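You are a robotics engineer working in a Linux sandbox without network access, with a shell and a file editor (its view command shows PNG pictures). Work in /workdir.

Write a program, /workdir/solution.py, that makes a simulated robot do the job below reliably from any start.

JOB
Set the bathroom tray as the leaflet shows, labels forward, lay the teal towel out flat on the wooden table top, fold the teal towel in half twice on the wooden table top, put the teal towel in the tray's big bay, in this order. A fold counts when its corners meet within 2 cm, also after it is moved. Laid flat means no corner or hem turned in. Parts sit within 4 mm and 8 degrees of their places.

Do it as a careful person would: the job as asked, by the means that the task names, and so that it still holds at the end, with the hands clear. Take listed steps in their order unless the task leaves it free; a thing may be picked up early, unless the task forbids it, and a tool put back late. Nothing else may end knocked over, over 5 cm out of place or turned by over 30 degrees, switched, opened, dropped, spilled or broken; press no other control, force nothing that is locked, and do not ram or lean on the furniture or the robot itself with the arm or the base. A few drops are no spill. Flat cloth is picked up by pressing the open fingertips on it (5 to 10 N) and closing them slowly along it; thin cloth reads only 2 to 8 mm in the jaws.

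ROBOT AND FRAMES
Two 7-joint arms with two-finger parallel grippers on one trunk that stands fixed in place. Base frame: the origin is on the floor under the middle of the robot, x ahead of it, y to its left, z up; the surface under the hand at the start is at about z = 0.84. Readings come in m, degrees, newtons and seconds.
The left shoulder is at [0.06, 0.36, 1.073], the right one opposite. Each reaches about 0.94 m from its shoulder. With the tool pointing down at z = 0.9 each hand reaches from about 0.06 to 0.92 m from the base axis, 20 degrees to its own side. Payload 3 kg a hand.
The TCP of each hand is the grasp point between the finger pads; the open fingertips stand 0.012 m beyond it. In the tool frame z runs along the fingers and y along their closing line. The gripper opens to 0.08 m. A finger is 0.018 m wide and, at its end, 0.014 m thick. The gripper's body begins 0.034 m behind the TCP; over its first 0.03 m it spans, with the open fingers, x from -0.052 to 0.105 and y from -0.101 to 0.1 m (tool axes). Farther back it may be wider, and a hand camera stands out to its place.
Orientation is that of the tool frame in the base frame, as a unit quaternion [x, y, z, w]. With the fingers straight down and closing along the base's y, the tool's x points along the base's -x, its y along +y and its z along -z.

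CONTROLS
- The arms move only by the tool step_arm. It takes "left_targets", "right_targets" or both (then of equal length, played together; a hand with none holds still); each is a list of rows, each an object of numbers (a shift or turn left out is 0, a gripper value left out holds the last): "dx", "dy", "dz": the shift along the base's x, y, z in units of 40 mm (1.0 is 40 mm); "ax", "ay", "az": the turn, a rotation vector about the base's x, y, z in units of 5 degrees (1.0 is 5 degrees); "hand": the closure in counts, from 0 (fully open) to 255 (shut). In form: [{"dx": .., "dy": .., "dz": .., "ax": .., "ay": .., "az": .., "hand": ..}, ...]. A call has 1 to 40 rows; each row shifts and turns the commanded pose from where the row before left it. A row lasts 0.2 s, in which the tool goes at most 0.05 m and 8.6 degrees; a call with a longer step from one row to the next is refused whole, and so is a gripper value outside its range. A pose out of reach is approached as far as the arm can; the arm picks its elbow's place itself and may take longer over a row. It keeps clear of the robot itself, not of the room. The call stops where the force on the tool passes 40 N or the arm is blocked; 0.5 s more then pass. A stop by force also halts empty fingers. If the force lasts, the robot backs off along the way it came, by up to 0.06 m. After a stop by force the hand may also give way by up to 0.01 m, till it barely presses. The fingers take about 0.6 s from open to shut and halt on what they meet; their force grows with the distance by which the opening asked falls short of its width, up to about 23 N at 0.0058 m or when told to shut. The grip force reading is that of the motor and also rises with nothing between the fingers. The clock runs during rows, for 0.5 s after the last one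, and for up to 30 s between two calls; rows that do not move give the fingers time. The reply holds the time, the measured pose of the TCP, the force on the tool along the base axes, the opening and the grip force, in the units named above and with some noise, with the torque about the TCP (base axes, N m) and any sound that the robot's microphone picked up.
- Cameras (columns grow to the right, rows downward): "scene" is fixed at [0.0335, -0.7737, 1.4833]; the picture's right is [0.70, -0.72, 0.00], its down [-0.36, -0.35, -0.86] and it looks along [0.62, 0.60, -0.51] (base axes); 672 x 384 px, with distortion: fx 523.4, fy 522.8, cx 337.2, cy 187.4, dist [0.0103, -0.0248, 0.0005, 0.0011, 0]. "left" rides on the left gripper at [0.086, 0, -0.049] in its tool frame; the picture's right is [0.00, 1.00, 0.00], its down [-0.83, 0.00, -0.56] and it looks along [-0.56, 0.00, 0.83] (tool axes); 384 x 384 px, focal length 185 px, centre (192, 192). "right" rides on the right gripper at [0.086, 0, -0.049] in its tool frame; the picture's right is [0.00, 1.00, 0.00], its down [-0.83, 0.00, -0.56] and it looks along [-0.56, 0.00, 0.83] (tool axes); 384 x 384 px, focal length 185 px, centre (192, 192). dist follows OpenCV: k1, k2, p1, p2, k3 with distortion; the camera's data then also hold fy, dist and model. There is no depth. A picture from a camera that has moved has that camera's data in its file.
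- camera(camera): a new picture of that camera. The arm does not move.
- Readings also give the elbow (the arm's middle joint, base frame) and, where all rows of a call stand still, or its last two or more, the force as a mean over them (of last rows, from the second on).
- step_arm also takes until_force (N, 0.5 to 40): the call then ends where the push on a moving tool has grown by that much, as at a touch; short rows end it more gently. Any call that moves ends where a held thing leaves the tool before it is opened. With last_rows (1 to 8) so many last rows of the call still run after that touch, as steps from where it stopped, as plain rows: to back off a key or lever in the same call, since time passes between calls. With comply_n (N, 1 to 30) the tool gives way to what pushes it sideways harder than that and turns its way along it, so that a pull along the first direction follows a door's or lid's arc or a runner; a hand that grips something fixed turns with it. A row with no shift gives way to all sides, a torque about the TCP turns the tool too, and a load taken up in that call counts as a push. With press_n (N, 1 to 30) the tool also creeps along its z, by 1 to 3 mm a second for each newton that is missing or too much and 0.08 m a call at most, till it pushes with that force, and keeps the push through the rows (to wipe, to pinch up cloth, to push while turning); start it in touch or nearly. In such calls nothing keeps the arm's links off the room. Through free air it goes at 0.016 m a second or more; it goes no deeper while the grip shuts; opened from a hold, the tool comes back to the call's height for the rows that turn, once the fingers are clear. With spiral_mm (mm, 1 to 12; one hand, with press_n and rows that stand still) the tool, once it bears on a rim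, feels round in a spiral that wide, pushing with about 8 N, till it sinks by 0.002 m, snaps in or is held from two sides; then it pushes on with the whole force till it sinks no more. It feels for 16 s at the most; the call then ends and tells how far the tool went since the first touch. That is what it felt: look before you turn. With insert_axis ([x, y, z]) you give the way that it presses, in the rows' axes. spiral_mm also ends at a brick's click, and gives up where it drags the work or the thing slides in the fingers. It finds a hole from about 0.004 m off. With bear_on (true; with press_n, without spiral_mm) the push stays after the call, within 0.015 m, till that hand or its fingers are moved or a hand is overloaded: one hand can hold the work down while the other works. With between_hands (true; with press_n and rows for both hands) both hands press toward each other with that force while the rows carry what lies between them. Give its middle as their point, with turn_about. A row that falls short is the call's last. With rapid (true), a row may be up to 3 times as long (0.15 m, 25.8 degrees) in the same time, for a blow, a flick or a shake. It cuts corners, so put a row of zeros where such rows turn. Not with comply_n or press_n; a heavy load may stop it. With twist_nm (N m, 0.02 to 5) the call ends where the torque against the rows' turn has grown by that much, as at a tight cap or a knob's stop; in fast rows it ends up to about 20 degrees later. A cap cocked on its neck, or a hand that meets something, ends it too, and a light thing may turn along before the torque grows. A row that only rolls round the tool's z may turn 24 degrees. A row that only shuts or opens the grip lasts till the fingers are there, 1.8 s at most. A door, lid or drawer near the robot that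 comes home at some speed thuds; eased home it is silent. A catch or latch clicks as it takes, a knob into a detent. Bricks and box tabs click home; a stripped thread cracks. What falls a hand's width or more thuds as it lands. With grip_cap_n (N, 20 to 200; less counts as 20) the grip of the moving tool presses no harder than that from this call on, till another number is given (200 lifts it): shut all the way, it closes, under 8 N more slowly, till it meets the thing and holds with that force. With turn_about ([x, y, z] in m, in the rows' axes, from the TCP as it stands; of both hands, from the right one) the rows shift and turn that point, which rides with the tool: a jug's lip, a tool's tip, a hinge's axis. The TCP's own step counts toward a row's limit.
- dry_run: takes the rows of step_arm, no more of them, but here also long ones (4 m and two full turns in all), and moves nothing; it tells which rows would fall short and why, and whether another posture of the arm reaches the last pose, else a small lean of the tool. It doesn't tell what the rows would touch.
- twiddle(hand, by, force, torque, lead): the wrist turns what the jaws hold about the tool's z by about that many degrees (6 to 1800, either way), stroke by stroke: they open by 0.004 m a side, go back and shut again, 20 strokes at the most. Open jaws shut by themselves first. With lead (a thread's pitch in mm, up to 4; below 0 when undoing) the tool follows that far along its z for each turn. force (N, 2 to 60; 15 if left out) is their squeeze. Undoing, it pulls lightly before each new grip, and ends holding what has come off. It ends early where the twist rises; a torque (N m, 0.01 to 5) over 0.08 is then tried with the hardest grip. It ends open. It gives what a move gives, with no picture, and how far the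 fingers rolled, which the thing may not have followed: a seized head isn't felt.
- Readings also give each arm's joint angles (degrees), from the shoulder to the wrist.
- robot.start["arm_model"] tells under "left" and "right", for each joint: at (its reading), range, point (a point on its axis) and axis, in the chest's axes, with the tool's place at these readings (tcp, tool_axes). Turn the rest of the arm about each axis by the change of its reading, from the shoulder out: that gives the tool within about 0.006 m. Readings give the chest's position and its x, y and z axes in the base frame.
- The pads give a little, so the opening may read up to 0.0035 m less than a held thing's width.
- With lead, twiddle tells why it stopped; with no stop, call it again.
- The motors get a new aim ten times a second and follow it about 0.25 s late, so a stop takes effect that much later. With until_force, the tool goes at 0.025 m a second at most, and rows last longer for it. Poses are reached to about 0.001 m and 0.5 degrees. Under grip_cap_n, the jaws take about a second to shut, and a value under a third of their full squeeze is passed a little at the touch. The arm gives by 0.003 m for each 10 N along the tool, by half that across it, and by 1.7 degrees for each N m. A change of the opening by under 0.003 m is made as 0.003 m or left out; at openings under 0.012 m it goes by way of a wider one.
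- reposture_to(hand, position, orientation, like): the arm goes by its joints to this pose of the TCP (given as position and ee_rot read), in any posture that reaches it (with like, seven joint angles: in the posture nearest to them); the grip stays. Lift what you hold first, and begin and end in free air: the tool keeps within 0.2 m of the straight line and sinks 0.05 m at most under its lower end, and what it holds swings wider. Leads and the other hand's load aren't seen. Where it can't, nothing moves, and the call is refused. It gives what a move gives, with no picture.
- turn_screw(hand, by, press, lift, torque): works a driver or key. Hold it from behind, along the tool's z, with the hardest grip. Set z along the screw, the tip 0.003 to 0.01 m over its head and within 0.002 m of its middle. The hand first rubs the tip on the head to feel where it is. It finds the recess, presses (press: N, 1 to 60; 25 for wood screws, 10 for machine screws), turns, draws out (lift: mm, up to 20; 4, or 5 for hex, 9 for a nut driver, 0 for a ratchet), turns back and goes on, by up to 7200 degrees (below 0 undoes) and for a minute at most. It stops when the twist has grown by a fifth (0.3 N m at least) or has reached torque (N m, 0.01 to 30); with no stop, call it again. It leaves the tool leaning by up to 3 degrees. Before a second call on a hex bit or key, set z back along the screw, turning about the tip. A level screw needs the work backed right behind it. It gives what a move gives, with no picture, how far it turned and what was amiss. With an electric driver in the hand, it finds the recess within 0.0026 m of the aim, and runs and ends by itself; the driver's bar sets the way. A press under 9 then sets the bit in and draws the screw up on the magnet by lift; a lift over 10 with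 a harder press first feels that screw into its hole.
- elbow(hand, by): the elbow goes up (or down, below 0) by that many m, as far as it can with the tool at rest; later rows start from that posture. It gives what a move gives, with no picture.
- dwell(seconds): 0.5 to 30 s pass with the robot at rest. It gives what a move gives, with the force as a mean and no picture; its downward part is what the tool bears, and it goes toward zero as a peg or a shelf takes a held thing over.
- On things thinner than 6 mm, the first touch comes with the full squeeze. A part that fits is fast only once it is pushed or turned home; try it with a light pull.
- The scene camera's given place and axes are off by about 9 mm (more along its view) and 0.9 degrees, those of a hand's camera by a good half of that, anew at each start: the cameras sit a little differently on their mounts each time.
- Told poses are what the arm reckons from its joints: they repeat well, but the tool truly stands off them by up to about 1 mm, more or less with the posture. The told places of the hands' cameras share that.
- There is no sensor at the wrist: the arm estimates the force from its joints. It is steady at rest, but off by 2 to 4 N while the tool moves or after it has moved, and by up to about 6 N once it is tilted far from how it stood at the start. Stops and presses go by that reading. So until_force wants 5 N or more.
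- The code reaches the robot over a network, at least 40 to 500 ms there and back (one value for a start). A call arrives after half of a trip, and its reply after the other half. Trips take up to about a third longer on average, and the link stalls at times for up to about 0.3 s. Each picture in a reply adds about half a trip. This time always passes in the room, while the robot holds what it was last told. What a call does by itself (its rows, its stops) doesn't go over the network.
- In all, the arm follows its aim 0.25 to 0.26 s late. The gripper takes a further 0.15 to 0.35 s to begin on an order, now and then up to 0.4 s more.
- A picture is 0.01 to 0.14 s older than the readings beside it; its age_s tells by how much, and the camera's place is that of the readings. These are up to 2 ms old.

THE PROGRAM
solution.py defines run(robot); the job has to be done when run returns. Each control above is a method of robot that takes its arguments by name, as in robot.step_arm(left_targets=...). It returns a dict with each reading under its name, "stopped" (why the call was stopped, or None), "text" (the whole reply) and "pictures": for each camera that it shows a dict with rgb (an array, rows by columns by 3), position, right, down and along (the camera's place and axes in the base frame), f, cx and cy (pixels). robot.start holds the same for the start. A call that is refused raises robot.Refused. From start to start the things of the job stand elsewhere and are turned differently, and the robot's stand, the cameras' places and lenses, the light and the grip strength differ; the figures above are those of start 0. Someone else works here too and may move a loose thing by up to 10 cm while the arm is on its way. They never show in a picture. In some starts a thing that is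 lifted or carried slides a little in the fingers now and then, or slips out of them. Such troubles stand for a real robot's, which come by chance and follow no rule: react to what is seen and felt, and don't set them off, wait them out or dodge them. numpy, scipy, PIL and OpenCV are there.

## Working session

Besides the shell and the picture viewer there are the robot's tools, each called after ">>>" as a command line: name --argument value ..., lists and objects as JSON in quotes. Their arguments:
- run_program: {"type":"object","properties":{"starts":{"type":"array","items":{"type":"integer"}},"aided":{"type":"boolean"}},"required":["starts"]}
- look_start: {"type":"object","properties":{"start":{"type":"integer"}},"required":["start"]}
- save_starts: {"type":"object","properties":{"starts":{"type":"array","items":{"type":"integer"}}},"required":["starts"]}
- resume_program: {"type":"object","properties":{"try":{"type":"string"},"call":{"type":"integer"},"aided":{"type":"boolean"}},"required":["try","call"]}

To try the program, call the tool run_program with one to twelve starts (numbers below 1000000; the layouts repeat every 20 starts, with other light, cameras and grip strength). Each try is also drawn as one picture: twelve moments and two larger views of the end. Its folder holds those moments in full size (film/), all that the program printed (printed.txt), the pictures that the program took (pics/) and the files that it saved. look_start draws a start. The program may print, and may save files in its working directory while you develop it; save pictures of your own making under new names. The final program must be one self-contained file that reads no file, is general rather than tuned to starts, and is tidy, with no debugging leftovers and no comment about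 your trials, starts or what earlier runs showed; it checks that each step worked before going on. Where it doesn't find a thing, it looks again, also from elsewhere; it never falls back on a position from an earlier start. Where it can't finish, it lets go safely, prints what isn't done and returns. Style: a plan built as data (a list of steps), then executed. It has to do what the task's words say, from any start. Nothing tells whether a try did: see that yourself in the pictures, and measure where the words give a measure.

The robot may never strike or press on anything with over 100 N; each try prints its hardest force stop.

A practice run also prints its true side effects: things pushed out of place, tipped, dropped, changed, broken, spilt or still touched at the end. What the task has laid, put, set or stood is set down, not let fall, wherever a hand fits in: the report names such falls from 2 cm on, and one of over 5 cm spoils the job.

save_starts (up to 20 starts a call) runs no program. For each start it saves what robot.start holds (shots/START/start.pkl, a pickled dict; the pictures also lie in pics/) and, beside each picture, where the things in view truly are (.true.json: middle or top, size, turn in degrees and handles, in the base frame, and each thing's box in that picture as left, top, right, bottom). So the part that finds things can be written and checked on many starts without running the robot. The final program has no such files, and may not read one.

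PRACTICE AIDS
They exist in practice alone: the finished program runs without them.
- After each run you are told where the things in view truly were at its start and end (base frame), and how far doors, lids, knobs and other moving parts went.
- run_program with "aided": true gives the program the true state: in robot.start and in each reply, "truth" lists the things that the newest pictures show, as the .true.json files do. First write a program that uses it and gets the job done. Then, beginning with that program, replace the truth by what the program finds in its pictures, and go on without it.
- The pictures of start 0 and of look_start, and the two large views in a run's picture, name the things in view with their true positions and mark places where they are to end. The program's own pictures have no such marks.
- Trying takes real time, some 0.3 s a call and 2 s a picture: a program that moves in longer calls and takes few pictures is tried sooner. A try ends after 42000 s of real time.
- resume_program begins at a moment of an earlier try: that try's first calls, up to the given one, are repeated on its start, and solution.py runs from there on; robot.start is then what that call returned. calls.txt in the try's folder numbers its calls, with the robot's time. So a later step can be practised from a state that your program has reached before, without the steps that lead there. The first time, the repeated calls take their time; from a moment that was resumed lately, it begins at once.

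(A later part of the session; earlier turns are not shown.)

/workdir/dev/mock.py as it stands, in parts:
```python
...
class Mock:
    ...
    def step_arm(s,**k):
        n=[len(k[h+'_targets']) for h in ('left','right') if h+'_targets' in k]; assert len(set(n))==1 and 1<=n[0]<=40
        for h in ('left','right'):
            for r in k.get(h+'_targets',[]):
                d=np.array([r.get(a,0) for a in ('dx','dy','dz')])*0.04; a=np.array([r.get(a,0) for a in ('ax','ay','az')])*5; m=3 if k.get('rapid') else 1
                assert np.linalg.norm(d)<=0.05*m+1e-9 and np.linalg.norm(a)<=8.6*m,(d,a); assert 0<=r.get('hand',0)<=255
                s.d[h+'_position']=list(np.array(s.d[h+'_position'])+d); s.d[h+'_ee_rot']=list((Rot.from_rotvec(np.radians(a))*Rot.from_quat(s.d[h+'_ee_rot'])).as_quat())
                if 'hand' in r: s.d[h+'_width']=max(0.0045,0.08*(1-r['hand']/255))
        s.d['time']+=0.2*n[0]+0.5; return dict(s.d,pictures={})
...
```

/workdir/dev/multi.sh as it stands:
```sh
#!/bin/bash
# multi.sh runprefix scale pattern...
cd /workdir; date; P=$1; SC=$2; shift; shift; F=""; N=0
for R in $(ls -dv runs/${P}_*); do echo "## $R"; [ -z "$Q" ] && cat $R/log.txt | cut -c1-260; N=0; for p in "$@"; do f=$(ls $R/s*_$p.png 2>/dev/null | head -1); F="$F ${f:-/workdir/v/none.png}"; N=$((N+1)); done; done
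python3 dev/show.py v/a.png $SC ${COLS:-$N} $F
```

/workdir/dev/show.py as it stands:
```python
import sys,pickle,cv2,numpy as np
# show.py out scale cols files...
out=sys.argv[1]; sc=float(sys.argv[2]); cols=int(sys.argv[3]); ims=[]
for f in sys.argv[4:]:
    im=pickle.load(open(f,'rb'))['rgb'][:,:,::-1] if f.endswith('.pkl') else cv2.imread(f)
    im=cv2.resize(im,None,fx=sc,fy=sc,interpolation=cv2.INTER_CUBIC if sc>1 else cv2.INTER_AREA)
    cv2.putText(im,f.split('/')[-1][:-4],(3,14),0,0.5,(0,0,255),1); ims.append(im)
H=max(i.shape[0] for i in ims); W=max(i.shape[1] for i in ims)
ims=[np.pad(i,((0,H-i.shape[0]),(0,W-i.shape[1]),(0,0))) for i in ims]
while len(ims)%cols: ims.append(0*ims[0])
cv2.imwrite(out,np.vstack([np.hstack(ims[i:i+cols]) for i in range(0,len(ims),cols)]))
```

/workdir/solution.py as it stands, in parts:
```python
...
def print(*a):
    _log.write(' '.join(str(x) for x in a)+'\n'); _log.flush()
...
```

>>> run_program --starts '[0,20,56,76]' --aided true

```text
start 0: the program ran to its end; ended at 67 s after 39 calls; force stops 1, the hardest at 53 N; side effects: none; picture: runs/010_start0/film.png
truly, at the start (base frame, m): shampoo refill middle [0.64, 0.005, 0.894], turned -60.0 degrees; shower gel refill middle [0.64, 0.12, 0.894], turned -125.0 degrees; body lotion refill middle [0.64, 0.062, 0.894], turned -70.0 degrees; tooth mug middle [0.55, 0.11, 0.887], turned -90.0 degrees; china soap dish middle [0.555, 0.018, 0.856], turned -10.0 degrees; lemon soap middle [0.467, 0.095, 0.856], turned -102.0 degrees; mug cover middle [0.465, 0.01, 0.854], turned -90.0 degrees; teal towel middle [0.561, -0.287, 0.86], its own corners [[0.641, -0.198, 0.843], [0.567, -0.272, 0.843], [0.389, -0.252, 0.843], [0.569, -0.449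, 0.843]], 35% lying open; wooden table top top [0.795, -0.3, 0.84], turned -90.0 degrees; tray's big bay top [0.555, 0.064, 0.846], turned -90.0 degrees; wooden bathroom tray middle [0.555, 0.11, 0.855], turned -90.0 degrees; stud press lever middle [0.906, 0.06, 1.162], turned to -0.0 degrees (shut 0.0, open 38.0); face towel middle [0.82, 0.38, 1.039], its own corners [[0.952, 0.314, 1.037], [0.951, 0.319, 1.042], [0.69, 0.32, 1.043], [0.691, 0.316, 1.037]], 52% lying open; laundry scale pan middle [0.82, 0.38, 1.035], slid to 0.0003 (shut 0.0, open 0.03); press stud middle [0.83, 0.075, 0.842], turned 90.0 degrees; yellow t-shirt middle [0.518, 0.407, 0.89], its own corners (two of the hem, then the upper outer ends) [[0.51, 0.487, 0.858], [0.521, 0.416, 0.857], [0.42, 0.358, 0.857], [0.594, 0.462, 0.857]], the middle of its top edge [0.494, 0.32, 0.864], 20% lying open
truly, at the end (base frame, m): shampoo refill middle [0.64, 0.005, 0.894], turned -60.0 degrees; shower gel refill middle [0.64, 0.12, 0.894], turned -125.0 degrees; body lotion refill middle [0.64, 0.062, 0.894], turned -70.0 degrees; tooth mug middle [0.55, 0.11, 0.887], turned -90.0 degrees; china soap dish middle [0.555, 0.018, 0.856], turned -10.0 degrees; lemon soap middle [0.467, 0.095, 0.856], turned -102.0 degrees; mug cover middle [0.465, 0.01, 0.854], turned -90.0 degrees; teal towel middle [0.576, -0.153, 0.852], its own corners [[0.683, -0.062, 0.843], [0.401, -0.072, 0.843], [0.453, -0.099, 0.843], [0.609, -0.347, 0.843]], 45% lying open; wooden table top top [0.795, -0.3, 0.84], turned -90.0 degrees; tray's big bay top [0.555, 0.064, 0.846], turned -90.0 degrees; wooden bathroom tray middle [0.555, 0.11, 0.855], turned -90.0 degrees; bathroom tray leaflet middle [0.895, -0.425, 0.973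], turned -90.0 degrees; yellow t-shirt middle [0.518, 0.407, 0.89], its own corners (two of the hem, then the upper outer ends) [[0.51, 0.487, 0.858], [0.521, 0.416, 0.857], [0.42, 0.358, 0.857], [0.594, 0.462, 0.857]], the middle of its top edge [0.494, 0.32, 0.864], 20% lying open; stud press lever middle [0.906, 0.06, 1.162], turned to -0.0 degrees (shut 0.0, open 38.0); small blue tub middle [0.509, 0.411, 0.894], turned -90.0 degrees
truly, parts that move: stud press lever turns from 0 (shut) to 38 (open) degrees: -0 at the start, -0 to -0 on the way, -0 at the end; laundry scale pan slides from 0 (shut) to 30 (open) mm: 0.3 at the start, 0.3 to 0.3 on the way, 0.3 at the end; stud press ram slides from 0 (shut) to 46 (open) mm: -0 at the start, -0 to -0 on the way, -0 at the end

start 20: the program ran to its end; ended at 79 s after 39 calls; force stops 0; side effects: none; picture: runs/010_start20/film.png
truly, at the start (base frame, m): shampoo refill middle [0.64, 0.005, 0.894], turned -60.0 degrees; shower gel refill middle [0.64, 0.12, 0.894], turned -125.0 degrees; body lotion refill middle [0.64, 0.062, 0.894], turned -70.0 degrees; tooth mug middle [0.55, 0.11, 0.887], turned -90.0 degrees; china soap dish middle [0.555, 0.018, 0.856], turned -10.0 degrees; lemon soap middle [0.467, 0.095, 0.856], turned -102.0 degrees; mug cover middle [0.465, 0.01, 0.854], turned -90.0 degrees; teal towel middle [0.561, -0.287, 0.86], its own corners [[0.641, -0.198, 0.843], [0.567, -0.272, 0.843], [0.389, -0.252, 0.843], [0.569, -0.449, 0.843]], 35% lying open; wooden table top top [0.795, -0.3, 0.84], turned -90.0 degrees; tray's big bay top [0.555, 0.064, 0.846], turned -90.0 degrees; wooden bathroom tray middle [0.555, 0.11, 0.855], turned -90.0 degrees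; stud press lever middle [0.906, 0.06, 1.162], turned to -0.0 degrees (shut 0.0, open 38.0); film sleeve middle [0.7, -0.6, 0.84], its own corners [[0.76, -0.68, 0.84], [0.76, -0.52, 0.84], [0.64, -0.52, 0.84], [0.64, -0.68, 0.84]], 100% lying open; bathroom tray leaflet middle [0.895, -0.425, 0.973], turned -90.0 degrees; face towel middle [0.82, 0.38, 1.039], its own corners [[0.952, 0.314, 1.037], [0.951, 0.319, 1.042], [0.69, 0.32, 1.043], [0.691, 0.316, 1.037]], 52% lying open; laundry scale pan middle [0.82, 0.38, 1.035], slid to 0.0003 (shut 0.0, open 0.03)
truly, at the end (base frame, m): shampoo refill middle [0.64, 0.005, 0.894], turned -60.0 degrees; shower gel refill middle [0.64, 0.12, 0.894], turned -125.0 degrees; body lotion refill middle [0.64, 0.062, 0.894], turned -70.0 degrees; tooth mug middle [0.55, 0.11, 0.887], turned -90.0 degrees; china soap dish middle [0.555, 0.018, 0.856], turned -10.0 degrees; lemon soap middle [0.467, 0.095, 0.856], turned -102.0 degrees; mug cover middle [0.465, 0.01, 0.854], turned -90.0 degrees; teal towel middle [0.693, -0.434, 0.857], its own corners [[0.747, -0.229, 0.844], [0.677, -0.426, 0.844], [0.641, -0.43, 0.873], [0.75, -0.585, 0.848]], 31% lying open; wooden table top top [0.795, -0.3, 0.84], turned -90.0 degrees; tray's big bay top [0.555, 0.064, 0.846], turned -90.0 degrees; wooden bathroom tray middle [0.555, 0.11, 0.855], turned -90.0 degrees; bathroom tray leaflet middle [0.895, -0.425, 0.973], turned -90.0 degrees; yellow t-shirt middle [0.518, 0.407, 0.89], its own corners (two of the hem, then the upper outer ends) [[0.51, 0.487, 0.858], [0.521, 0.416, 0.857], [0.42, 0.358, 0.857], [0.594, 0.462, 0.857]], the middle of its top edge [0.494, 0.32, 0.864], 20% lying open; stud press lever middle [0.906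, 0.06, 1.162], turned to -0.0 degrees (shut 0.0, open 38.0); small blue tub middle [0.509, 0.411, 0.894], turned -90.0 degrees
truly, parts that move: stud press lever turns from 0 (shut) to 38 (open) degrees: -0 at the start, -0 to -0 on the way, -0 at the end; laundry scale pan slides from 0 (shut) to 30 (open) mm: 0.3 at the start, 0.3 to 0.3 on the way, 0.3 at the end; stud press ram slides from 0 (shut) to 46 (open) mm: -0 at the start, -0 to -0 on the way, -0 at the end

start 56: the program ran to its end; ended at 89 s after 39 calls; force stops 0; side effects: none; picture: runs/010_start56/film.png
truly, at the start (base frame, m): shampoo refill middle [0.54, -0.145, 0.894], turned -60.0 degrees; shower gel refill middle [0.521, -0.028, 0.894], turned 88.0 degrees; body lotion refill middle [0.54, -0.088, 0.894], turned -70.0 degrees; tooth mug middle [0.45, -0.04, 0.887], turned -90.0 degrees; china soap dish middle [0.455, -0.132, 0.856], turned -10.0 degrees; lemon soap middle [0.367, -0.055, 0.856], turned -102.0 degrees; mug cover middle [0.365, -0.14, 0.854], turned -90.0 degrees; teal towel middle [0.461, -0.437, 0.86], its own corners [[0.541, -0.348, 0.843], [0.467, -0.422, 0.843], [0.289, -0.402, 0.843], [0.469, -0.599, 0.843]], 35% lying open; wooden table top top [0.695, -0.45, 0.84], turned -90.0 degrees; tray's big bay top [0.455, -0.086, 0.846], turned -90.0 degrees; wooden bathroom tray middle [0.455, -0.04, 0.855], turned -90.0 degrees; stud press lever middle [0.806, -0.09, 1.162], turned to -0.0 degrees (shut 0.0, open 38.0); face towel middle [0.72, 0.23, 1.039], its own corners [[0.852, 0.164, 1.037], [0.851, 0.169, 1.042], [0.59, 0.17, 1.043], [0.591, 0.166, 1.037]], 52% lying open; laundry scale pan middle [0.72, 0.23, 1.035], slid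 to 0.0003 (shut 0.0, open 0.03); press stud middle [0.73, -0.075, 0.842], turned 90.0 degrees; press stud middle [0.73, -0.11, 0.842], turned 90.0 degrees
truly, at the end (base frame, m): shampoo refill middle [0.54, -0.145, 0.894], turned -60.0 degrees; tooth mug middle [0.45, -0.04, 0.887], turned -90.0 degrees; china soap dish middle [0.455, -0.132, 0.856], turned -10.0 degrees; lemon soap middle [0.367, -0.055, 0.856], turned -102.0 degrees; mug cover middle [0.365, -0.14, 0.854], turned -90.0 degrees; teal towel middle [0.523, -0.543, 0.853], its own corners [[0.647, -0.513, 0.843], [0.489, -0.439, 0.844], [0.307, -0.605, 0.846], [0.565, -0.709, 0.843]], 51% lying open; wooden table top top [0.695, -0.45, 0.84], turned -90.0 degrees; tray's big bay top [0.455, -0.086, 0.846], turned -90.0 degrees; wooden bathroom tray middle [0.455, -0.04, 0.855], turned -90.0 degrees; film sleeve middle [0.547, -0.747, 0.84], its own corners [[0.597, -0.834, 0.84], [0.617, -0.675, 0.84], [0.498, -0.66, 0.84], [0.478, -0.819, 0.84]], 100% lying open; press stud middle [0.73, -0.18, 0.842], turned 90.0 degrees; bathroom tray leaflet middle [0.795, -0.575, 0.973], turned -90.0 degrees; stud press lever middle [0.806, -0.09, 1.162], turned to -0.0 degrees (shut 0.0, open 38.0); press stud middle [0.73, -0.075, 0.842], turned 90.0 degrees
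truly, parts that move: stud press lever turns from 0 (shut) to 38 (open) degrees: -0 at the start, -0 to -0 on the way, -0 at the end; laundry scale pan slides from 0 (shut) to 30 (open) mm: 0.3 at the start, 0.3 to 0.3 on the way, 0.3 at the end; stud press ram slides from 0 (shut) to 46 (open) mm: -0 at the start, -0 to -0 on the way, -0 at the end

start 76: the program ran to its end; ended at 69 s after 39 calls; force stops 0; side effects: none; picture: runs/010_start76/film.png
truly, at the start (base frame, m): shampoo refill middle [0.54, -0.145, 0.894], turned -60.0 degrees; shower gel refill middle [0.521, -0.028, 0.894], turned 88.0 degrees; body lotion refill middle [0.54, -0.088, 0.894], turned -70.0 degrees; tooth mug middle [0.45, -0.04, 0.887], turned -90.0 degrees; china soap dish middle [0.455, -0.132, 0.856], turned -10.0 degrees; lemon soap middle [0.367, -0.055, 0.856], turned -102.0 degrees; mug cover middle [0.365, -0.14, 0.854], turned -90.0 degrees; teal towel middle [0.461, -0.437, 0.86], its own corners [[0.541, -0.348, 0.843], [0.467, -0.422, 0.843], [0.289, -0.402, 0.843], [0.469, -0.599, 0.843]], 35% lying open; wooden table top top [0.695, -0.45, 0.84], turned -90.0 degrees; tray's big bay top [0.455, -0.086, 0.846], turned -90.0 degrees; wooden bathroom tray middle [0.455, -0.04, 0.855], turned -90.0 degrees; film sleeve middle [0.6, -0.75, 0.84], its own corners [[0.66, -0.83, 0.84], [0.66, -0.67, 0.84], [0.54, -0.67, 0.84], [0.54, -0.83, 0.84]], 100% lying open; bathroom tray leaflet middle [0.795, -0.575, 0.973], turned -90.0 degrees; yellow t-shirt middle [0.418, 0.257, 0.89], its own corners (two of the hem, then the upper outer ends) [[0.41, 0.337, 0.858], [0.421, 0.265, 0.857], [0.32, 0.208, 0.857], [0.494, 0.312, 0.857]], the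 middle of its top edge [0.394, 0.169, 0.864], 20% lying open; small blue tub middle [0.409, 0.261, 0.894], turned -90.0 degrees
truly, at the end (base frame, m): shampoo refill middle [0.54, -0.145, 0.894], turned -60.0 degrees; shower gel refill middle [0.521, -0.028, 0.894], turned 88.0 degrees; body lotion refill middle [0.54, -0.088, 0.894], turned -70.0 degrees; tooth mug middle [0.45, -0.04, 0.887], turned -90.0 degrees; china soap dish middle [0.455, -0.132, 0.856], turned -10.0 degrees; lemon soap middle [0.367, -0.055, 0.856], turned -102.0 degrees; mug cover middle [0.365, -0.14, 0.854], turned -90.0 degrees; teal towel middle [0.48, -0.303, 0.851], its own corners [[0.561, -0.208, 0.843], [0.304, -0.258, 0.843], [0.341, -0.252, 0.843], [0.482, -0.5, 0.843]], 47% lying open; wooden table top top [0.695, -0.45, 0.84], turned -90.0 degrees; tray's big bay top [0.455, -0.086, 0.846], turned -90.0 degrees; wooden bathroom tray middle [0.455, -0.04, 0.855], turned -90.0 degrees; bathroom tray leaflet middle [0.795, -0.575, 0.973], turned -90.0 degrees; yellow t-shirt middle [0.418, 0.257, 0.89], its own corners (two of the hem, then the upper outer ends) [[0.41, 0.337, 0.858], [0.421, 0.265, 0.857], [0.32, 0.208, 0.857], [0.494, 0.312, 0.857]], the middle of its top edge [0.394, 0.169, 0.864], 20% lying open; stud press lever middle [0.806, -0.09, 1.162], turned to -0.0 degrees (shut 0.0, open 38.0); small blue tub middle [0.409, 0.261, 0.894], turned -90.0 degrees
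truly, parts that move: stud press lever turns from 0 (shut) to 38 (open) degrees: -0 at the start, -0 to -0 on the way, -0 at the end; stud press ram slides from 0 (shut) to 46 (open) mm: -0 at the start, -0 to -0 on the way, -0 at the end
```

```bash
cd /workdir; dev/multi.sh 010 0.8 stage1 flat l r fold1
```

```text
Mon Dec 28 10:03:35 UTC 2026
## runs/010_start0
start t0/2 w 0.08 0.08 (641 -198 843) (567 -272 843) (389 -252 843) (569 -449 843) 0.35 0.909
stage1 t21/125 w 0.0504 0.0496 (756 -378 844) (663 -100 843) (417 -262 858) (525 -528 843) 0.72 0.887
p2 t34/195 w 0.0082 0.0071 (758 -365 844) (650 -116 843) (411 -261 844) (534 -519 843) 0.73 0.884
rot 56.63363399894044 sep 0.35927207793864213 -191.63363399894047 33.36636600105956
   NOTE step_arm ['stopped in row 4 (right hand): the held thing left the tool; the commanded pose is now the measured one']
STOPPED stopped in row 4 (right hand): the held thing left the tool; the commanded pose is now the measured one
hang t36/209 w 0.0077 0.0 (761 -319 843) (649 -113 957) (386 -259 847) (560 -488 843) 0.72 0.971
laid t42/258 w 0.0067 0.0 (683 -62 843) (410 -86 843) (450 -95 842) (609 -347 843) 0.43 0.887
flat t49/292 w 0.0498 0.0504 (683 -62 843) (401 -72 843) (453 -99 843) (609 -347 843) 0.45 0.886
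   NOTE step_arm ['stops so far: 1', 'stopped in row 4 (left hand): the arm was blocked (arm near the other arm); the commanded pose is now the measured one']
STOPPED stopped in row 4 (left hand): the arm was blocked (arm near the other arm); the commanded pose is now the measured one
   NOTE step_arm ['right hand out of reach, approached as far as the arm can: row 4 (row 4: the arm would meet the other arm; short by 0.018 m and 2.0 degrees)', 'stops so far: 2, the hardest at 53 N', 'stopped in row 4 (right hand): the force on the tool pass
STOPPED stopped in row 4 (right hand): the force on the tool passed its limit at 53 N (the readings are from after the stop) (hand on the other arm); the commanded pose is now the measured one
   NOTE step_arm ['stops so far: 2, the hardest at 53 N']
p3 t58/319 w 0.0 0.0 (683 -62 843) (401 -72 843) (453 -99 843) (609 -347 843) 0.45 0.886
   NOTE step_arm ['right hand out of reach, approached as far as the arm can: row 2 (row 2: the arm would meet the other arm; short by 0.007 m and 1.0 degrees)', 'stops so far: 2, the hardest at 53 N']
f1 t59/325 w 0.0 0.0 (683 -62 843) (401 -72 843) (453 -99 843) (609 -347 843) 0.45 0.886
tcp [ 0.42577921 -0.08503587] [ 0.68324924 -0.06153538] [ 0.44227937 -0.09360326] [ 0.60888961 -0.34719722]
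l t59/326 w 0.0 0.0 (683 -62 843) (401 -72 843) (453 -99 843) (609 -347 843) 0.45 0.886
r t59/327 w 0.0 0.0 (683 -62 843) (401 -72 843) (453 -99 843) (609 -347 843) 0.45 0.886
   NOTE step_arm ['stops so far: 2, the hardest at 53 N']
   NOTE step_arm ['stops so far: 2, the hardest at 53 N']
   NOTE step_arm ['stops so far: 2, the hardest at 53 N']
   NOTE step_arm ['stops so far: 2, the hardest at 53 N']
fold1 t65/343 w 0.0496 0.0496 (683 -62 843) (401 -72 843) (453 -99 843) (609 -347 843) 0.45 0.886
   NOTE step_arm ['stops so far: 2, the hardest at 53 N']
ERR [-0.282 -0.01 ] [-0.156  0.248]
## runs/010_start20
start t0/1 w 0.0801 0.0801 (641 -198 843) (567 -272 843) (389 -252 843) (569 -449 843) 0.35 0.909
stage1 t26/157 w 0.0501 0.0501 (767 -363 843) (661 -105 843) (407 -268 848) (500 -535 843) 0.76 0.879
p2 t40/248 w 0.007 0.0028 (769 -354 843) (658 -123 841) (426 -271 859) (502 -535 843) 0.78 0.875
rot 57.31040045885132 sep 0.3665441558772843 -192.3104004588513 77.68959954114868
hang t44/282 w 0.0076 0.0028 (704 -57 897) (725 -92 1130) (710 -453 1171) (737 -461 886) 0.16 1.171
   NOTE step_arm ['stopped in row 3 (left hand): the held thing left the tool; the commanded pose is now the measured one']
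STOPPED stopped in row 3 (left hand): the held thing left the tool; the commanded pose is now the measured one
laid t46/296 w 0.0 0.0028 (747 -229 843) (677 -427 845) (671 -468 1117) (754 -535 846) 0.28 1.117
flat t53/330 w 0.0504 0.0504 (747 -229 844) (677 -426 844) (641 -430 873) (750 -585 848) 0.31 0.902
   NOTE step_arm ['left hand out of reach, approached as far as the arm can: row 7 (row 7: the arm is stretched; short by 0.046 m and 12.0 degrees)']
no pitch left [ 0.67394474 -0.40826119] 9.772512239111677
   NOTE step_arm ['left hand out of reach, approached as far as the arm can: row 1 (row 1: the arm is stretched; short by 0.014 m and 6.0 degrees)']
p3 t63/361 w 0.0 0.0 (747 -229 844) (677 -426 844) (641 -430 873) (750 -585 848) 0.31 0.902
   NOTE step_arm ['left hand out of reach, approached as far as the arm can: row 1 (row 1: the arm is stretched; short by 0.019 m and 2.0 degrees)']
f1 t64/365 w 0.0 0.0 (747 -229 844) (677 -426 844) (641 -430 873) (750 -585 848) 0.31 0.902
tcp [ 0.67394474 -0.40826119] [ 0.74487978 -0.22936518] [ 0.65873881 -0.42694474] [ 0.75036518 -0.58712022]
l t64/367 w 0.0 0.0 (747 -229 844) (677 -426 844) (641 -430 873) (750 -585 848) 0.31 0.902
r t64/368 w 0.0 0.0 (747 -229 844) (677 -426 844) (641 -430 873) (750 -585 848) 0.31 0.902
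   NOTE step_arm ['left hand out of reach, approached as far as the arm can: row 2 (row 2: the arm would meet the other arm; short by 0.012 m and 0.0 degrees)']
fold1 t77/402 w 0.0498 0.0498 (747 -229 844) (677 -426 844) (641 -430 873) (750 -585 848) 0.31 0.902
ERR [-0.07  -0.197] [-0.109  0.155]
## runs/010_start56
start t0/2 w 0.08 0.08 (541 -348 843) (467 -422 843) (289 -402 843) (469 -599 843) 0.35 0.909
stage1 t28/158 w 0.0502 0.0502 (638 -530 843) (576 -246 843) (305 -418 848) (401 -685 843) 0.76 0.887
p2 t49/285 w 0.0 0.0026 (646 -512 843) (580 -254 842) (323 -419 855) (403 -683 843) 0.79 0.877
rot 57.59726141554526 sep 0.36654415587728434 -192.5972614155453 77.40273858445477
   NOTE step_arm ['stopped in row 3 (left hand): the held thing left the tool; the commanded pose is now the measured one']
STOPPED stopped in row 3 (left hand): the held thing left the tool; the commanded pose is now the measured one
hang t51/302 w 0.0 0.0026 (646 -512 843) (589 -234 843) (322 -418 944) (375 -676 843) 0.83 0.944
laid t58/365 w 0.0 0.0026 (647 -513 843) (489 -439 844) (316 -610 865) (566 -708 843) 0.51 0.896
flat t68/408 w 0.0496 0.0506 (647 -513 843) (489 -439 844) (307 -605 846) (565 -709 843) 0.51 0.896
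no pitch left [ 0.4931697  -0.46364982] -80.39888594347062
   NOTE step_arm ['left hand out of reach, approached as far as the arm can: row 3 (row 3: the arm is stretched; short by 0.004 m and 3.0 degrees)']
p3 t77/433 w 0.0 0.0 (647 -513 843) (489 -439 844) (307 -605 846) (565 -709 843) 0.51 0.896
   NOTE step_arm ['left hand out of reach, approached as far as the arm can: row 2 (row 2: the arm is stretched; short by 0.015 m and 5.0 degrees)']
f1 t79/440 w 0.0 0.0 (647 -513 843) (489 -439 844) (307 -605 846) (565 -709 843) 0.51 0.896
tcp [ 0.4931697  -0.46364982] [ 0.62456375 -0.51679526] [ 0.33164982 -0.6008303 ] [ 0.56120474 -0.68656375]
l t79/442 w 0.0 0.0 (647 -513 843) (489 -439 844) (307 -605 846) (565 -709 843) 0.51 0.896
r t79/444 w 0.0 0.0 (647 -513 843) (489 -439 844) (307 -605 846) (565 -709 843) 0.51 0.896
   NOTE step_arm ['left hand out of reach, approached as far as the arm can: row 3 (row 3: the arm would meet the other arm; short by 0.038 m and 6.0 degrees)']
fold1 t88/464 w 0.0502 0.0502 (647 -513 843) (489 -439 844) (307 -605 846) (565 -709 843) 0.51 0.896
ERR [-0.158  0.074] [-0.258  0.104]
## runs/010_start76
start t0/2 w 0.0802 0.0802 (541 -348 843) (467 -422 843) (289 -402 843) (469 -599 843) 0.35 0.909
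stage1 t21/124 w 0.0502 0.0498 (650 -528 843) (581 -244 843) (313 -411 846) (424 -681 843) 0.74 0.877
p2 t34/197 w 0.0053 0.0 (654 -514 843) (579 -262 844) (319 -415 842) (406 -675 843) 0.76 0.88
rot 58.07154964868681 sep 0.35927207793864213 -193.0715496486868 31.928450351313188
hang t39/233 w 0.0049 0.0 (586 -224 892) (612 -248 1154) (371 -240 849) (499 -504 843) 0.44 1.166
laid t43/264 w 0.0046 0.0 (560 -209 843) (317 -245 852) (336 -245 842) (482 -500 843) 0.47 0.888
flat t50/298 w 0.0505 0.0505 (561 -208 843) (304 -258 843) (341 -252 843) (482 -500 843) 0.47 0.888
   NOTE step_arm ['left hand out of reach, approached as far as the arm can: row 3 (row 3: the arm would meet the other arm; short by 0.032 m and 5.0 degrees)']
   NOTE step_arm ['left hand out of reach, approached as far as the arm can: row 6 (row 6: the arm would meet the other arm; short by 0.019 m and 2.0 degrees)', 'stops so far: 1', 'stopped in row 6 (left hand): the arm was blocked (arm near the other arm); the
STOPPED stopped in row 6 (left hand): the arm was blocked (arm near the other arm); the commanded pose is now the measured one
   NOTE step_arm ['stops so far: 1']
p3 t59/325 w 0.0 0.0 (561 -208 843) (304 -258 843) (341 -252 843) (482 -500 843) 0.47 0.888
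   NOTE step_arm ['left hand out of reach, approached as far as the arm can: row 1 (row 1: the arm would meet the other arm; short by 0.011 m and 1.0 degrees)', 'stops so far: 1']
f1 t60/329 w 0.0 0.0 (561 -208 843) (304 -258 843) (341 -252 843) (482 -500 843) 0.47 0.888
tcp [ 0.32980335 -0.26562769] [ 0.56121097 -0.19231495] [ 0.35100966 -0.26218883] [ 0.47805626 -0.49266633]
l t60/331 w 0.0 0.0 (561 -208 843) (304 -258 843) (341 -252 843) (482 -500 843) 0.47 0.888
r t60/332 w 0.0 0.0 (561 -208 843) (304 -258 843) (341 -252 843) (482 -500 843) 0.47 0.888
   NOTE step_arm ['stops so far: 1']
   NOTE step_arm ['stops so far: 1']
   NOTE step_arm ['stops so far: 1']
   NOTE step_arm ['stops so far: 1']
fold1 t67/350 w 0.0502 0.0502 (561 -208 843) (304 -258 843) (341 -252 843) (482 -500 843) 0.47 0.888
   NOTE step_arm ['stops so far: 1']
ERR [-0.257 -0.05 ] [-0.141  0.248]
```

View /workdir/v/a.png

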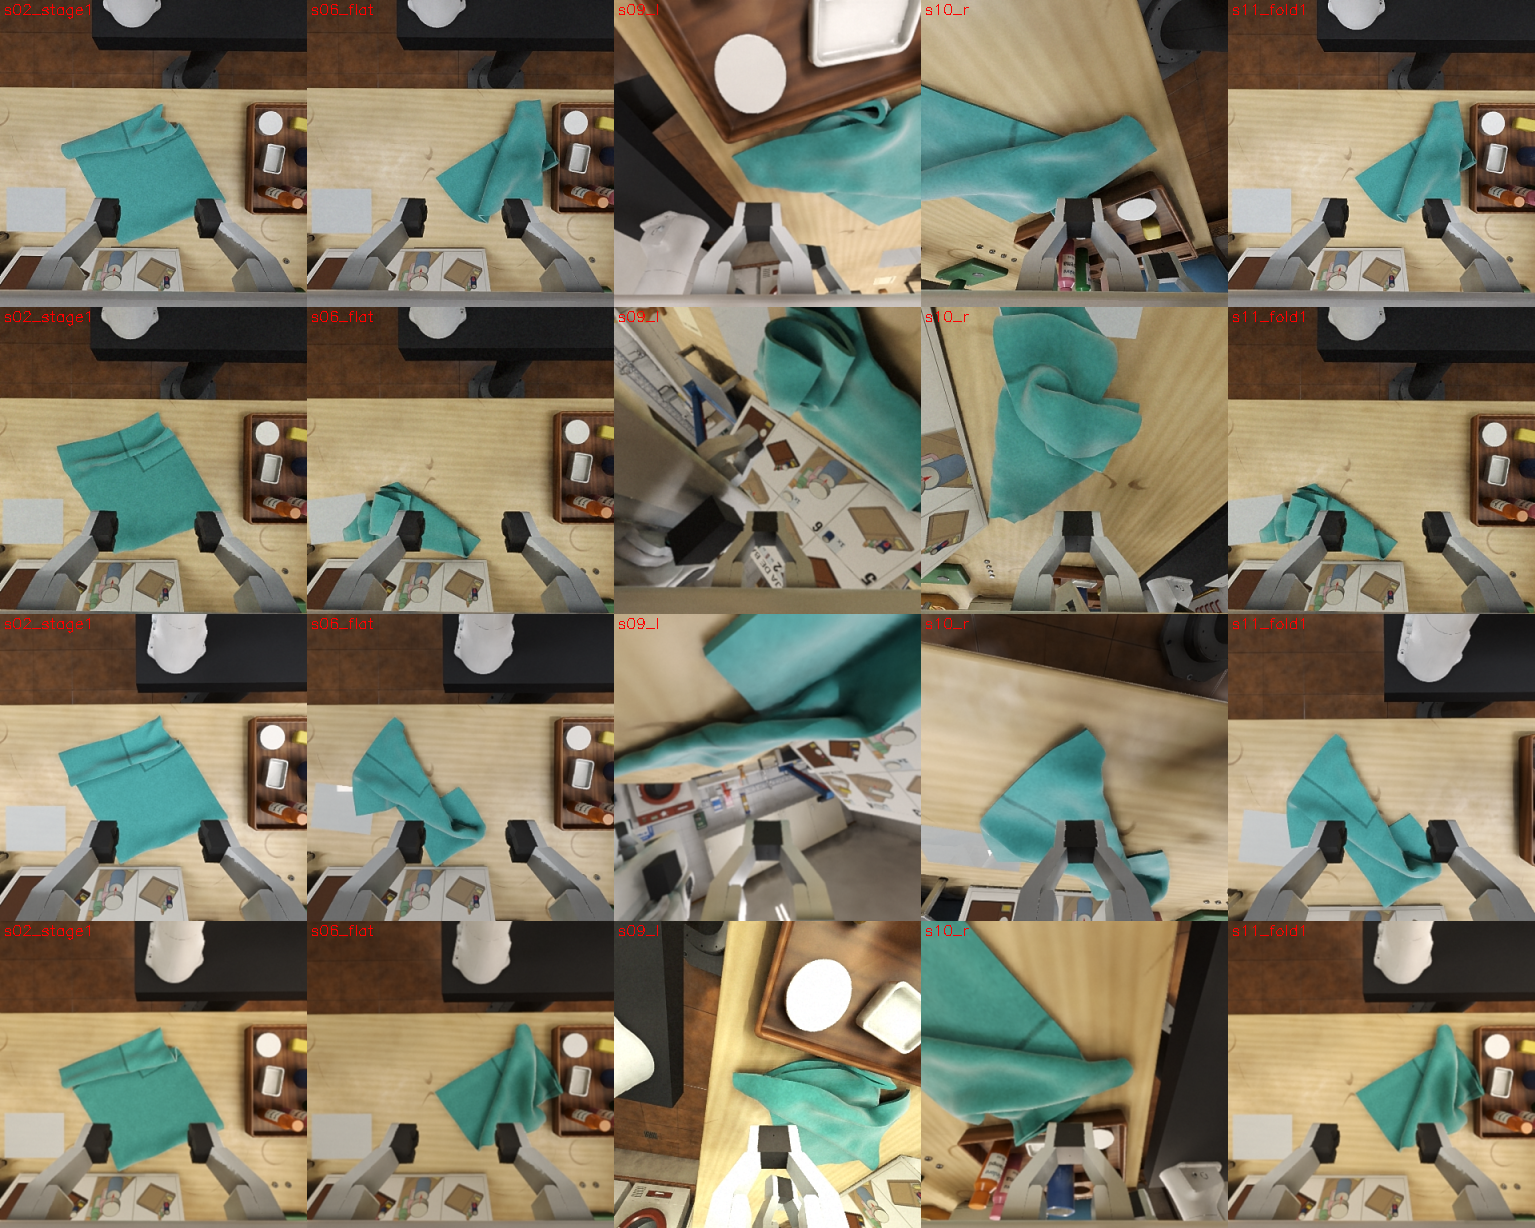

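```bash
cd /workdir
python3 - <<'EOF'
import cv2,numpy as np
R='runs/006_start0/'
ims=[cv2.resize(cv2.imread(R+f)[y:y+130,127:257],None,fx=3,fy=3,interpolation=cv2.INTER_CUBIC) for f,y in [('s04_r.png',200),('s07_r.png',200),('s11_r.png',200),('s06_l.png',200)]]
cv2.imwrite('v/a.png',np.hstack(ims))
EOF
```

```text
(no output)
```

View /workdir/v/a.png

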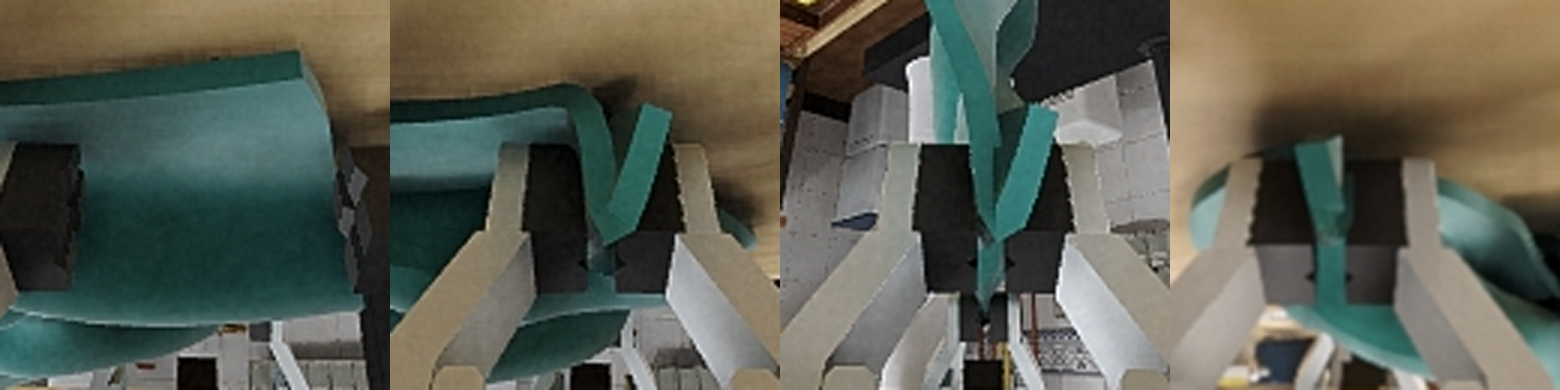

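```bash
cd /workdir
cat > dev/core.py <<'EOF'
import math

import cv2
import numpy as np
from scipy import ndimage, optimize
from scipy.spatial.transform import Rotation

HANDS = ("left", "right")
SHOULDER = {"left": np.array([0.06, 0.36, 1.073]), "right": np.array([0.06, -0.36, 1.073])}
SIDE = {"left": 1.0, "right": -1.0}
TOOL_DOWN = np.diag([-1.0, 1.0, -1.0])
TABLE = 0.84
FINGERTIP = 0.012
WRIST_REACH = 0.705


class Setback(Exception):
    """A step did not work out; it may be tried again."""


def unit(v):
    v = np.asarray(v, float)
    return v / max(np.linalg.norm(v), 1e-12)


def heading(v):
    return math.degrees(math.atan2(v[1], v[0]))


def towards(degrees):
    return np.array([math.cos(math.radians(degrees)), math.sin(math.radians(degrees))])


def left_of(v):
    return np.array([-v[1], v[0]])


def wrap(angle, period=360.0):
    return (angle + period / 2) % period - period / 2


def turned(v, degrees):
    """The plane vector or vectors v, turned about the origin."""
    c, s = towards(degrees)
    return np.asarray(v, float) @ np.array([[c, s], [-s, c]])


def pose(xy, z, yaw, lean=(0.0, 0.0)):
    """A tool pose: the TCP, the way its camera faces, and the way and degrees its fingers lean."""
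    return np.array([xy[0], xy[1], z, yaw, lean[0], lean[1]], float)


def shifted(p, dx=0.0, dy=0.0, dz=0.0):
    return p + np.array([dx, dy, dz, 0, 0, 0])


def tool_axes(p):
    lean = Rotation.from_rotvec([p[5], -p[4], 0.0], degrees=True)
    return (lean * Rotation.from_euler("z", p[3], degrees=True)).as_matrix() @ TOOL_DOWN


def bearing(hand, xy):
    return heading(np.asarray(xy[:2]) - SHOULDER[hand][:2])


def wrist_turn(hand, xy, yaw):
    """About what the last joint reads at this yaw; it goes from -209 to 119."""
    return SIDE[hand] * (yaw - bearing(hand, xy))


def easy_yaw(hand, xy, yaw, period=360.0):
    """The equivalent of the yaw that is nearest to the middle of the wrist's range."""
    middle = bearing(hand, xy) - 45.0 * SIDE[hand]
    return middle + wrap(yaw - middle, period)


def wrist_distance(hand, p):
    along = tool_axes(p)[:, 2]
    v = p[:3] - 0.207 * along - SHOULDER[hand]
    axial = v @ along
    return math.hypot(math.sqrt(max(v @ v - axial * axial, 0.0)) - 0.088, axial)


def in_reach(hand, p):
    """The pose, leaning away from the shoulder as far as is needed to reach it."""
    p = p.copy()
    for _ in range(70):
        if wrist_distance(hand, p) <= WRIST_REACH:
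            break
        p[4:] += towards(bearing(hand, p))
    return p


def counts(opening):
    return float(np.clip(255.0 * (1.0 - opening / 0.08), 0.0, 255.0))


class Arms:
    """Moves the two arms along straight lines between poses and keeps the newest readings."""

    def __init__(self, robot):
        self.robot = robot
        self.now = robot.start

    def call(self, control, **arguments):
        try:
            reply = getattr(self.robot, control)(**arguments)
        except self.robot.Refused as refusal:
            raise Setback(f"{control} was refused: {refusal}") from refusal
        if "left_position" in reply:
            self.now = reply
        return reply

    def axes(self, hand):
        return Rotation.from_quat(self.now[hand + "_ee_rot"]).as_matrix()

    def pose(self, hand):
        place, axes = np.array(self.now[hand + "_position"], float), self.axes(hand)
        lean = unit(axes[:2, 2]) * math.degrees(math.acos(np.clip(-axes[2, 2], -1, 1)))
        upright = Rotation.from_rotvec([-lean[1], lean[0], 0.0], degrees=True).as_matrix() @ axes
        about = bearing(hand, place) + SIDE[hand] * self.now[hand + "_joint angles"][6]
        return pose(place, place[2], about + wrap(heading(-upright[:, 0]) - about), lean)

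    def width(self, hand):
        return self.now[hand + "_width"]

    def push(self, hand):
        return self.now[hand + "_ft_force"][2]

    def move(self, paths, step=0.045, turn=8.0, opening=None, **options):
        """Takes each hand through its list of poses; the hands pass their poses together."""
        paths = {h: [self.pose(h)] + list(np.atleast_2d(path)) for h, path in paths.items()}
        rows = {h: [] for h in paths}
        for leg in range(1, len(next(iter(paths.values())))):
            spans = [path[leg] - path[leg - 1] for path in paths.values()]
            need = max(max(np.linalg.norm(s[:3]) / step, np.linalg.norm(s[3:]) / turn) for s in spans)
            for hand, path in paths.items():
                stops = np.linspace(path[leg - 1], path[leg], max(1, math.ceil(need - 1e-6)) + 1)
                rows[hand] += [self.row(a, b) for a, b in zip(stops, stops[1:])]
        if opening is not None:
            for hand_rows in rows.values():
                hand_rows[0]["hand"] = counts(opening)
        if step > 0.05 or turn > 8.3:
            options["rapid"] = True
        return self.play(rows, **options)

    def travel(self, paths, **options):
        """A brisk move through free air."""
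        return self.move(paths, step=0.08, turn=20.0, **options)

    @staticmethod
    def row(a, b):
        turn = Rotation.from_matrix(tool_axes(b) @ tool_axes(a).T).as_rotvec(degrees=True)
        values = np.r_[(b[:3] - a[:3]) / 0.04, turn / 5.0]
        return {key: float(v) for key, v in zip(("dx", "dy", "dz", "ax", "ay", "az"), values)}

    def play(self, rows, **options):
        for first in range(0, len(next(iter(rows.values()))), 40):
            reply = self.call("step_arm", **{h + "_targets": r[first:first + 40] for h, r in rows.items()}, **options)
            if reply["stopped"]:
                if "until_force" in options:
                    break
                raise Setback(reply["stopped"])
        return reply

    def grip(self, hands, openings, **options):
        """Takes the fingers through these openings with the arms at rest."""
        return self.play({h: [{"hand": counts(o)} for o in np.atleast_1d(openings)] for h in hands}, **options)

    def miss(self, hand, goal):
        """How far the hand stands from the pose: in m and in degrees."""
        turn = Rotation.from_matrix(tool_axes(goal) @ self.axes(hand).T).magnitude()
        return np.linalg.norm(self.pose(hand)[:3] - goal[:3]), math.degrees(turn)
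EOF
cat > dev/dbg.py <<'EOF'

# ---- debugging only
import time, os, pickle, traceback
_log=open('log.txt','a'); _t0=time.time(); START=int(os.getcwd().split('start')[-1].split('_')[0])
def log(*a):
    _log.write(' '.join(str(np.round(x,4).tolist()) if isinstance(x,np.ndarray) else ('%.4g'%x if isinstance(x,float) else str(x)) for x in a)+'\n'); _log.flush()
STD=('position','ee_rot','ft_force','moment','width','gripper_force','joint angles','elbow','joints allow','chest','time','mean force','stops so far')
_call=Arms.call; TR={}; NP=[0]
def _dcall(s,control,**k):
    r=_call(s,control,**k)
    for t in r.get('truth') or []: TR[t['name']]=t
    if control!='camera':
        n=[l[:210] for l in r['text'].split('\n') if l and not any(x in l.split(':')[0] for x in STD)]
        if n: log('   NOTE',n)
    return r
Arms.call=_dcall
def mm(c): return '('+' '.join('%d'%round(1000*x) for x in c)+')'
def towel(a,tag):
    t=TR['teal towel']
    log(tag,'t%.0f/%.0f'%(a.now['time'],time.time()-_t0),'w',a.width('left'),a.width('right'),' '.join(mm(c) for c in t['own_corners']),t['lies_open'],t['top_z'])
    return np.array(t['own_corners'])
def snap(a,tag,cam='scene'):
    p=a.call('camera',camera=cam)['pictures'][cam]; NP[0]+=1
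    cv2.imwrite('s%02d_%s.png'%(NP[0],tag),p['rgb'][:,:,::-1]); return p
def guarded(f):
    def run(robot):
        for t in robot.start.get('truth') or []: TR[t['name']]=t
        a=Arms(robot)
        try: f(a)
        except Setback as e: log('SETBACK',e); snap(a,'fail')
        except Exception:
            log(traceback.format_exc())
            if 'm_start' in os.getcwd(): raise
    return run
EOF
cat > dev/tw0.py <<'EOF'

def tip_drop(p):
    ax=tool_axes(p); return 0.012*abs(ax[2,2])+0.009*abs(ax[2,0])
def pinch(a,G,w0=0.045,n=3,f=7,lo=0.0035):
    a.move({h:[pose(p,TABLE+0.04,p[3],p[4:]),pose(p,TABLE+lo+tip_drop(p),p[3],p[4:])] for h,p in G.items()},step=0.04,opening=w0)
    a.grip(list(G),np.linspace(w0,0,n+1)[1:],press_n=f)
def held(a,*hs):
    for h in hs:
        if a.width(h)<0.0015: raise Setback(h+' empty')
def overview(a,xf,yt,tag):
    L,R=a.pose('left'),a.pose('right')
    a.move({'left':shifted(L,dz=0.08),'right':shifted(R,dz=0.08)})
    a.travel({'left':pose([xf+0.08,yt+0.14],1.15,-45),'right':pose([xf+0.24,yt-0.24],1.16,0,(-34,0))})
    snap(a,tag,'right'); return towel(a,tag)[:,:2]
def spread(a,xf,yt):
    C=towel(a,'start'); A,B=C[2,:2],C[3,:2]
    e=unit(B-A); n=left_of(e)
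    L=pose(A+e*0.025+n*0.012,1.05,heading(e),18*e); R=pose(B-e*0.025+n*0.012,1.05,heading(e)+180,-18*e)
    a.travel({'left':L,'right':R})
    pinch(a,{'left':L,'right':R}); held(a,'left','right')
    x0=min(xf+0.31,0.06+math.sqrt(0.83**2-(yt-0.07-0.36)**2))
    def pair(xy,z,d,sep=0.243,t=15):
        e=towards(d); return in_reach('left',pose(xy,z,d,t*e)),in_reach('right',pose(xy+e*sep,z,d+180,-t*e))
    def go(W,**k): a.move({'left':[w[0] for w in W],'right':[w[1] for w in W]},**k)
    st=np.array([x0,yt-0.07]); end=st+[-0.35,0.0]
    go([(shifted(L,*(n*0.03),-0.05),shifted(R,*(n*0.03),-0.05)),pair(st*0.7+0.3*end,1.25,-75),pair(st,1.245,-85)]+[pair(st+(end-st)*t,1.225-0.35*t,-85) for t in (0.2,0.6,1)],step=0.04)
    a.grip(['right'],0.05); towel(a,'stage1')
    R=a.pose('right')
    a.move({'right':shifted(R,dz=0.06)})
    a.travel({'right':pose([x0-0.02,yt-0.25],1.05,45)})
    snap(a,'stage1','right'); C=towel(a,'look')[:,:2]
    e=unit(C[2]-C[1]); n=left_of(e)
    R=pose(C[1]+e*0.025+n*0.012,0.95,heading(-e))
    a.travel({'right':R}); pinch(a,{'right':R}); towel(a,'p2'); held(a,'left','right')
    L=a.pose('left'); sep=0.40-0.03-0.025-0.008
    def pair2(xy,z,d,t=0):
        e=towards(d); return in_reach('left',pose(xy,z,d-90,t*e)),in_reach('right',pose(xy+e*sep,z,d,-t*e))
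    y=yt-0.05; st=np.array([xf+0.0,y]); end=np.array([xf+0.305,y])
    W=[(shifted(L,dz=0.1),pose(R,0.97,R[3])),pair2(np.array([xf-0.03,y]),1.17,-40),pair2(st,1.17,-90)]
    go(W,step=0.045); snap(a,'hang'); towel(a,'hang')
    go([pair2(st+(end-st)*t,z,-90) for t,z in ((0.1,1.13),(0.5,0.99),(1,0.867))],step=0.035); towel(a,'laid')
    a.grip(HANDS,0.05)
    return overview(a,xf,yt,'flat')
EOF
cat > dev/e8.py <<'EOF'
STY=[('n',0.02,0.008,0.045),('n',0.02,0.013,0.045),('n',0.02,0.02,0.06),('n',0.02,0.028,0.04),('x',0.021,0.021,0.07),('n',0.012,0.02,0.05)]
@guarded
def run(a):
    T=TR['wooden table top']['top']; xf,yt=T[0]-0.415,T[1]+0.26-0.05
    C=spread(a,xf,yt)
    rng=np.random.default_rng(START)
    for i in range(6):
        k,de,dn,w0=STY[(i+START//20)%6]
        e=unit(C[0]-C[3]); n=unit(C[1]+C[2]-C[0]-C[3]); G={}
        for h,c,ee in (('left',C[3],e),('right',C[0],-e)):
            xy=c+ee*de+n*dn+rng.uniform(-.002,.002,2); cl=n if k=='n' else unit(ee-n)
            ref=-70 if h=='left' else 70
            G[h]=pose(xy,0.93,ref+wrap(heading(cl)+90-ref,180))
        a.travel(G); pinch(a,G,w0); w=[a.width(h) for h in HANDS]
        a.move({h:pose(G[h][:2]+n*0.02,0.94,G[h][3]) for h in HANDS}); D=np.array(TR['teal towel']['own_corners'])
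        log('try',k,de,dn,w0,'w',w,[a.width(h) for h in HANDS],'corner-tcp',mm(D[3]-a.pose('left')[:3]),mm(D[0]-a.pose('right')[:3]))
        a.move({h:pose(G[h][:2]-n*0.002,0.865,G[h][3]) for h in HANDS}); a.grip(HANDS,0.05)
        a.move({h:G[h] for h in HANDS}); D=np.array(TR['teal towel']['own_corners'])[:,:2]
        log('     moved',mm(D[3]-C[3]),mm(D[0]-C[0]),TR['teal towel']['lies_open']); C=D
    overview(a,xf,yt,'end')
EOF
python3 - <<'EOF'
s=open('/workdir/dev/mock.py').read()
s=s.replace("                if 'hand' in r:","""                p=s.d[h+'_position']; sg=1 if h=='left' else -1; q=list(s.d[h+'_joint angles']); q[6]+=sg*a[2]-sg*np.degrees(np.arctan2(p[1]-sg*.36,p[0]-.06)-np.arctan2(p[1]-d[1]-sg*.36,p[0]-d[0]-.06)); s.d[h+'_joint angles']=q
                if not -209<q[6]<119: print('JOINT7',h,round(q[6]),np.round(p,2))
                if 'hand' in r:""")
open('/workdir/dev/mock.py','w').write(s)
EOF
cat dev/core.py dev/dbg.py dev/tw0.py dev/e8.py > solution.py; python3 dev/mock.py 0 | tail -4
```

```text
mock ok, sim time 70
```

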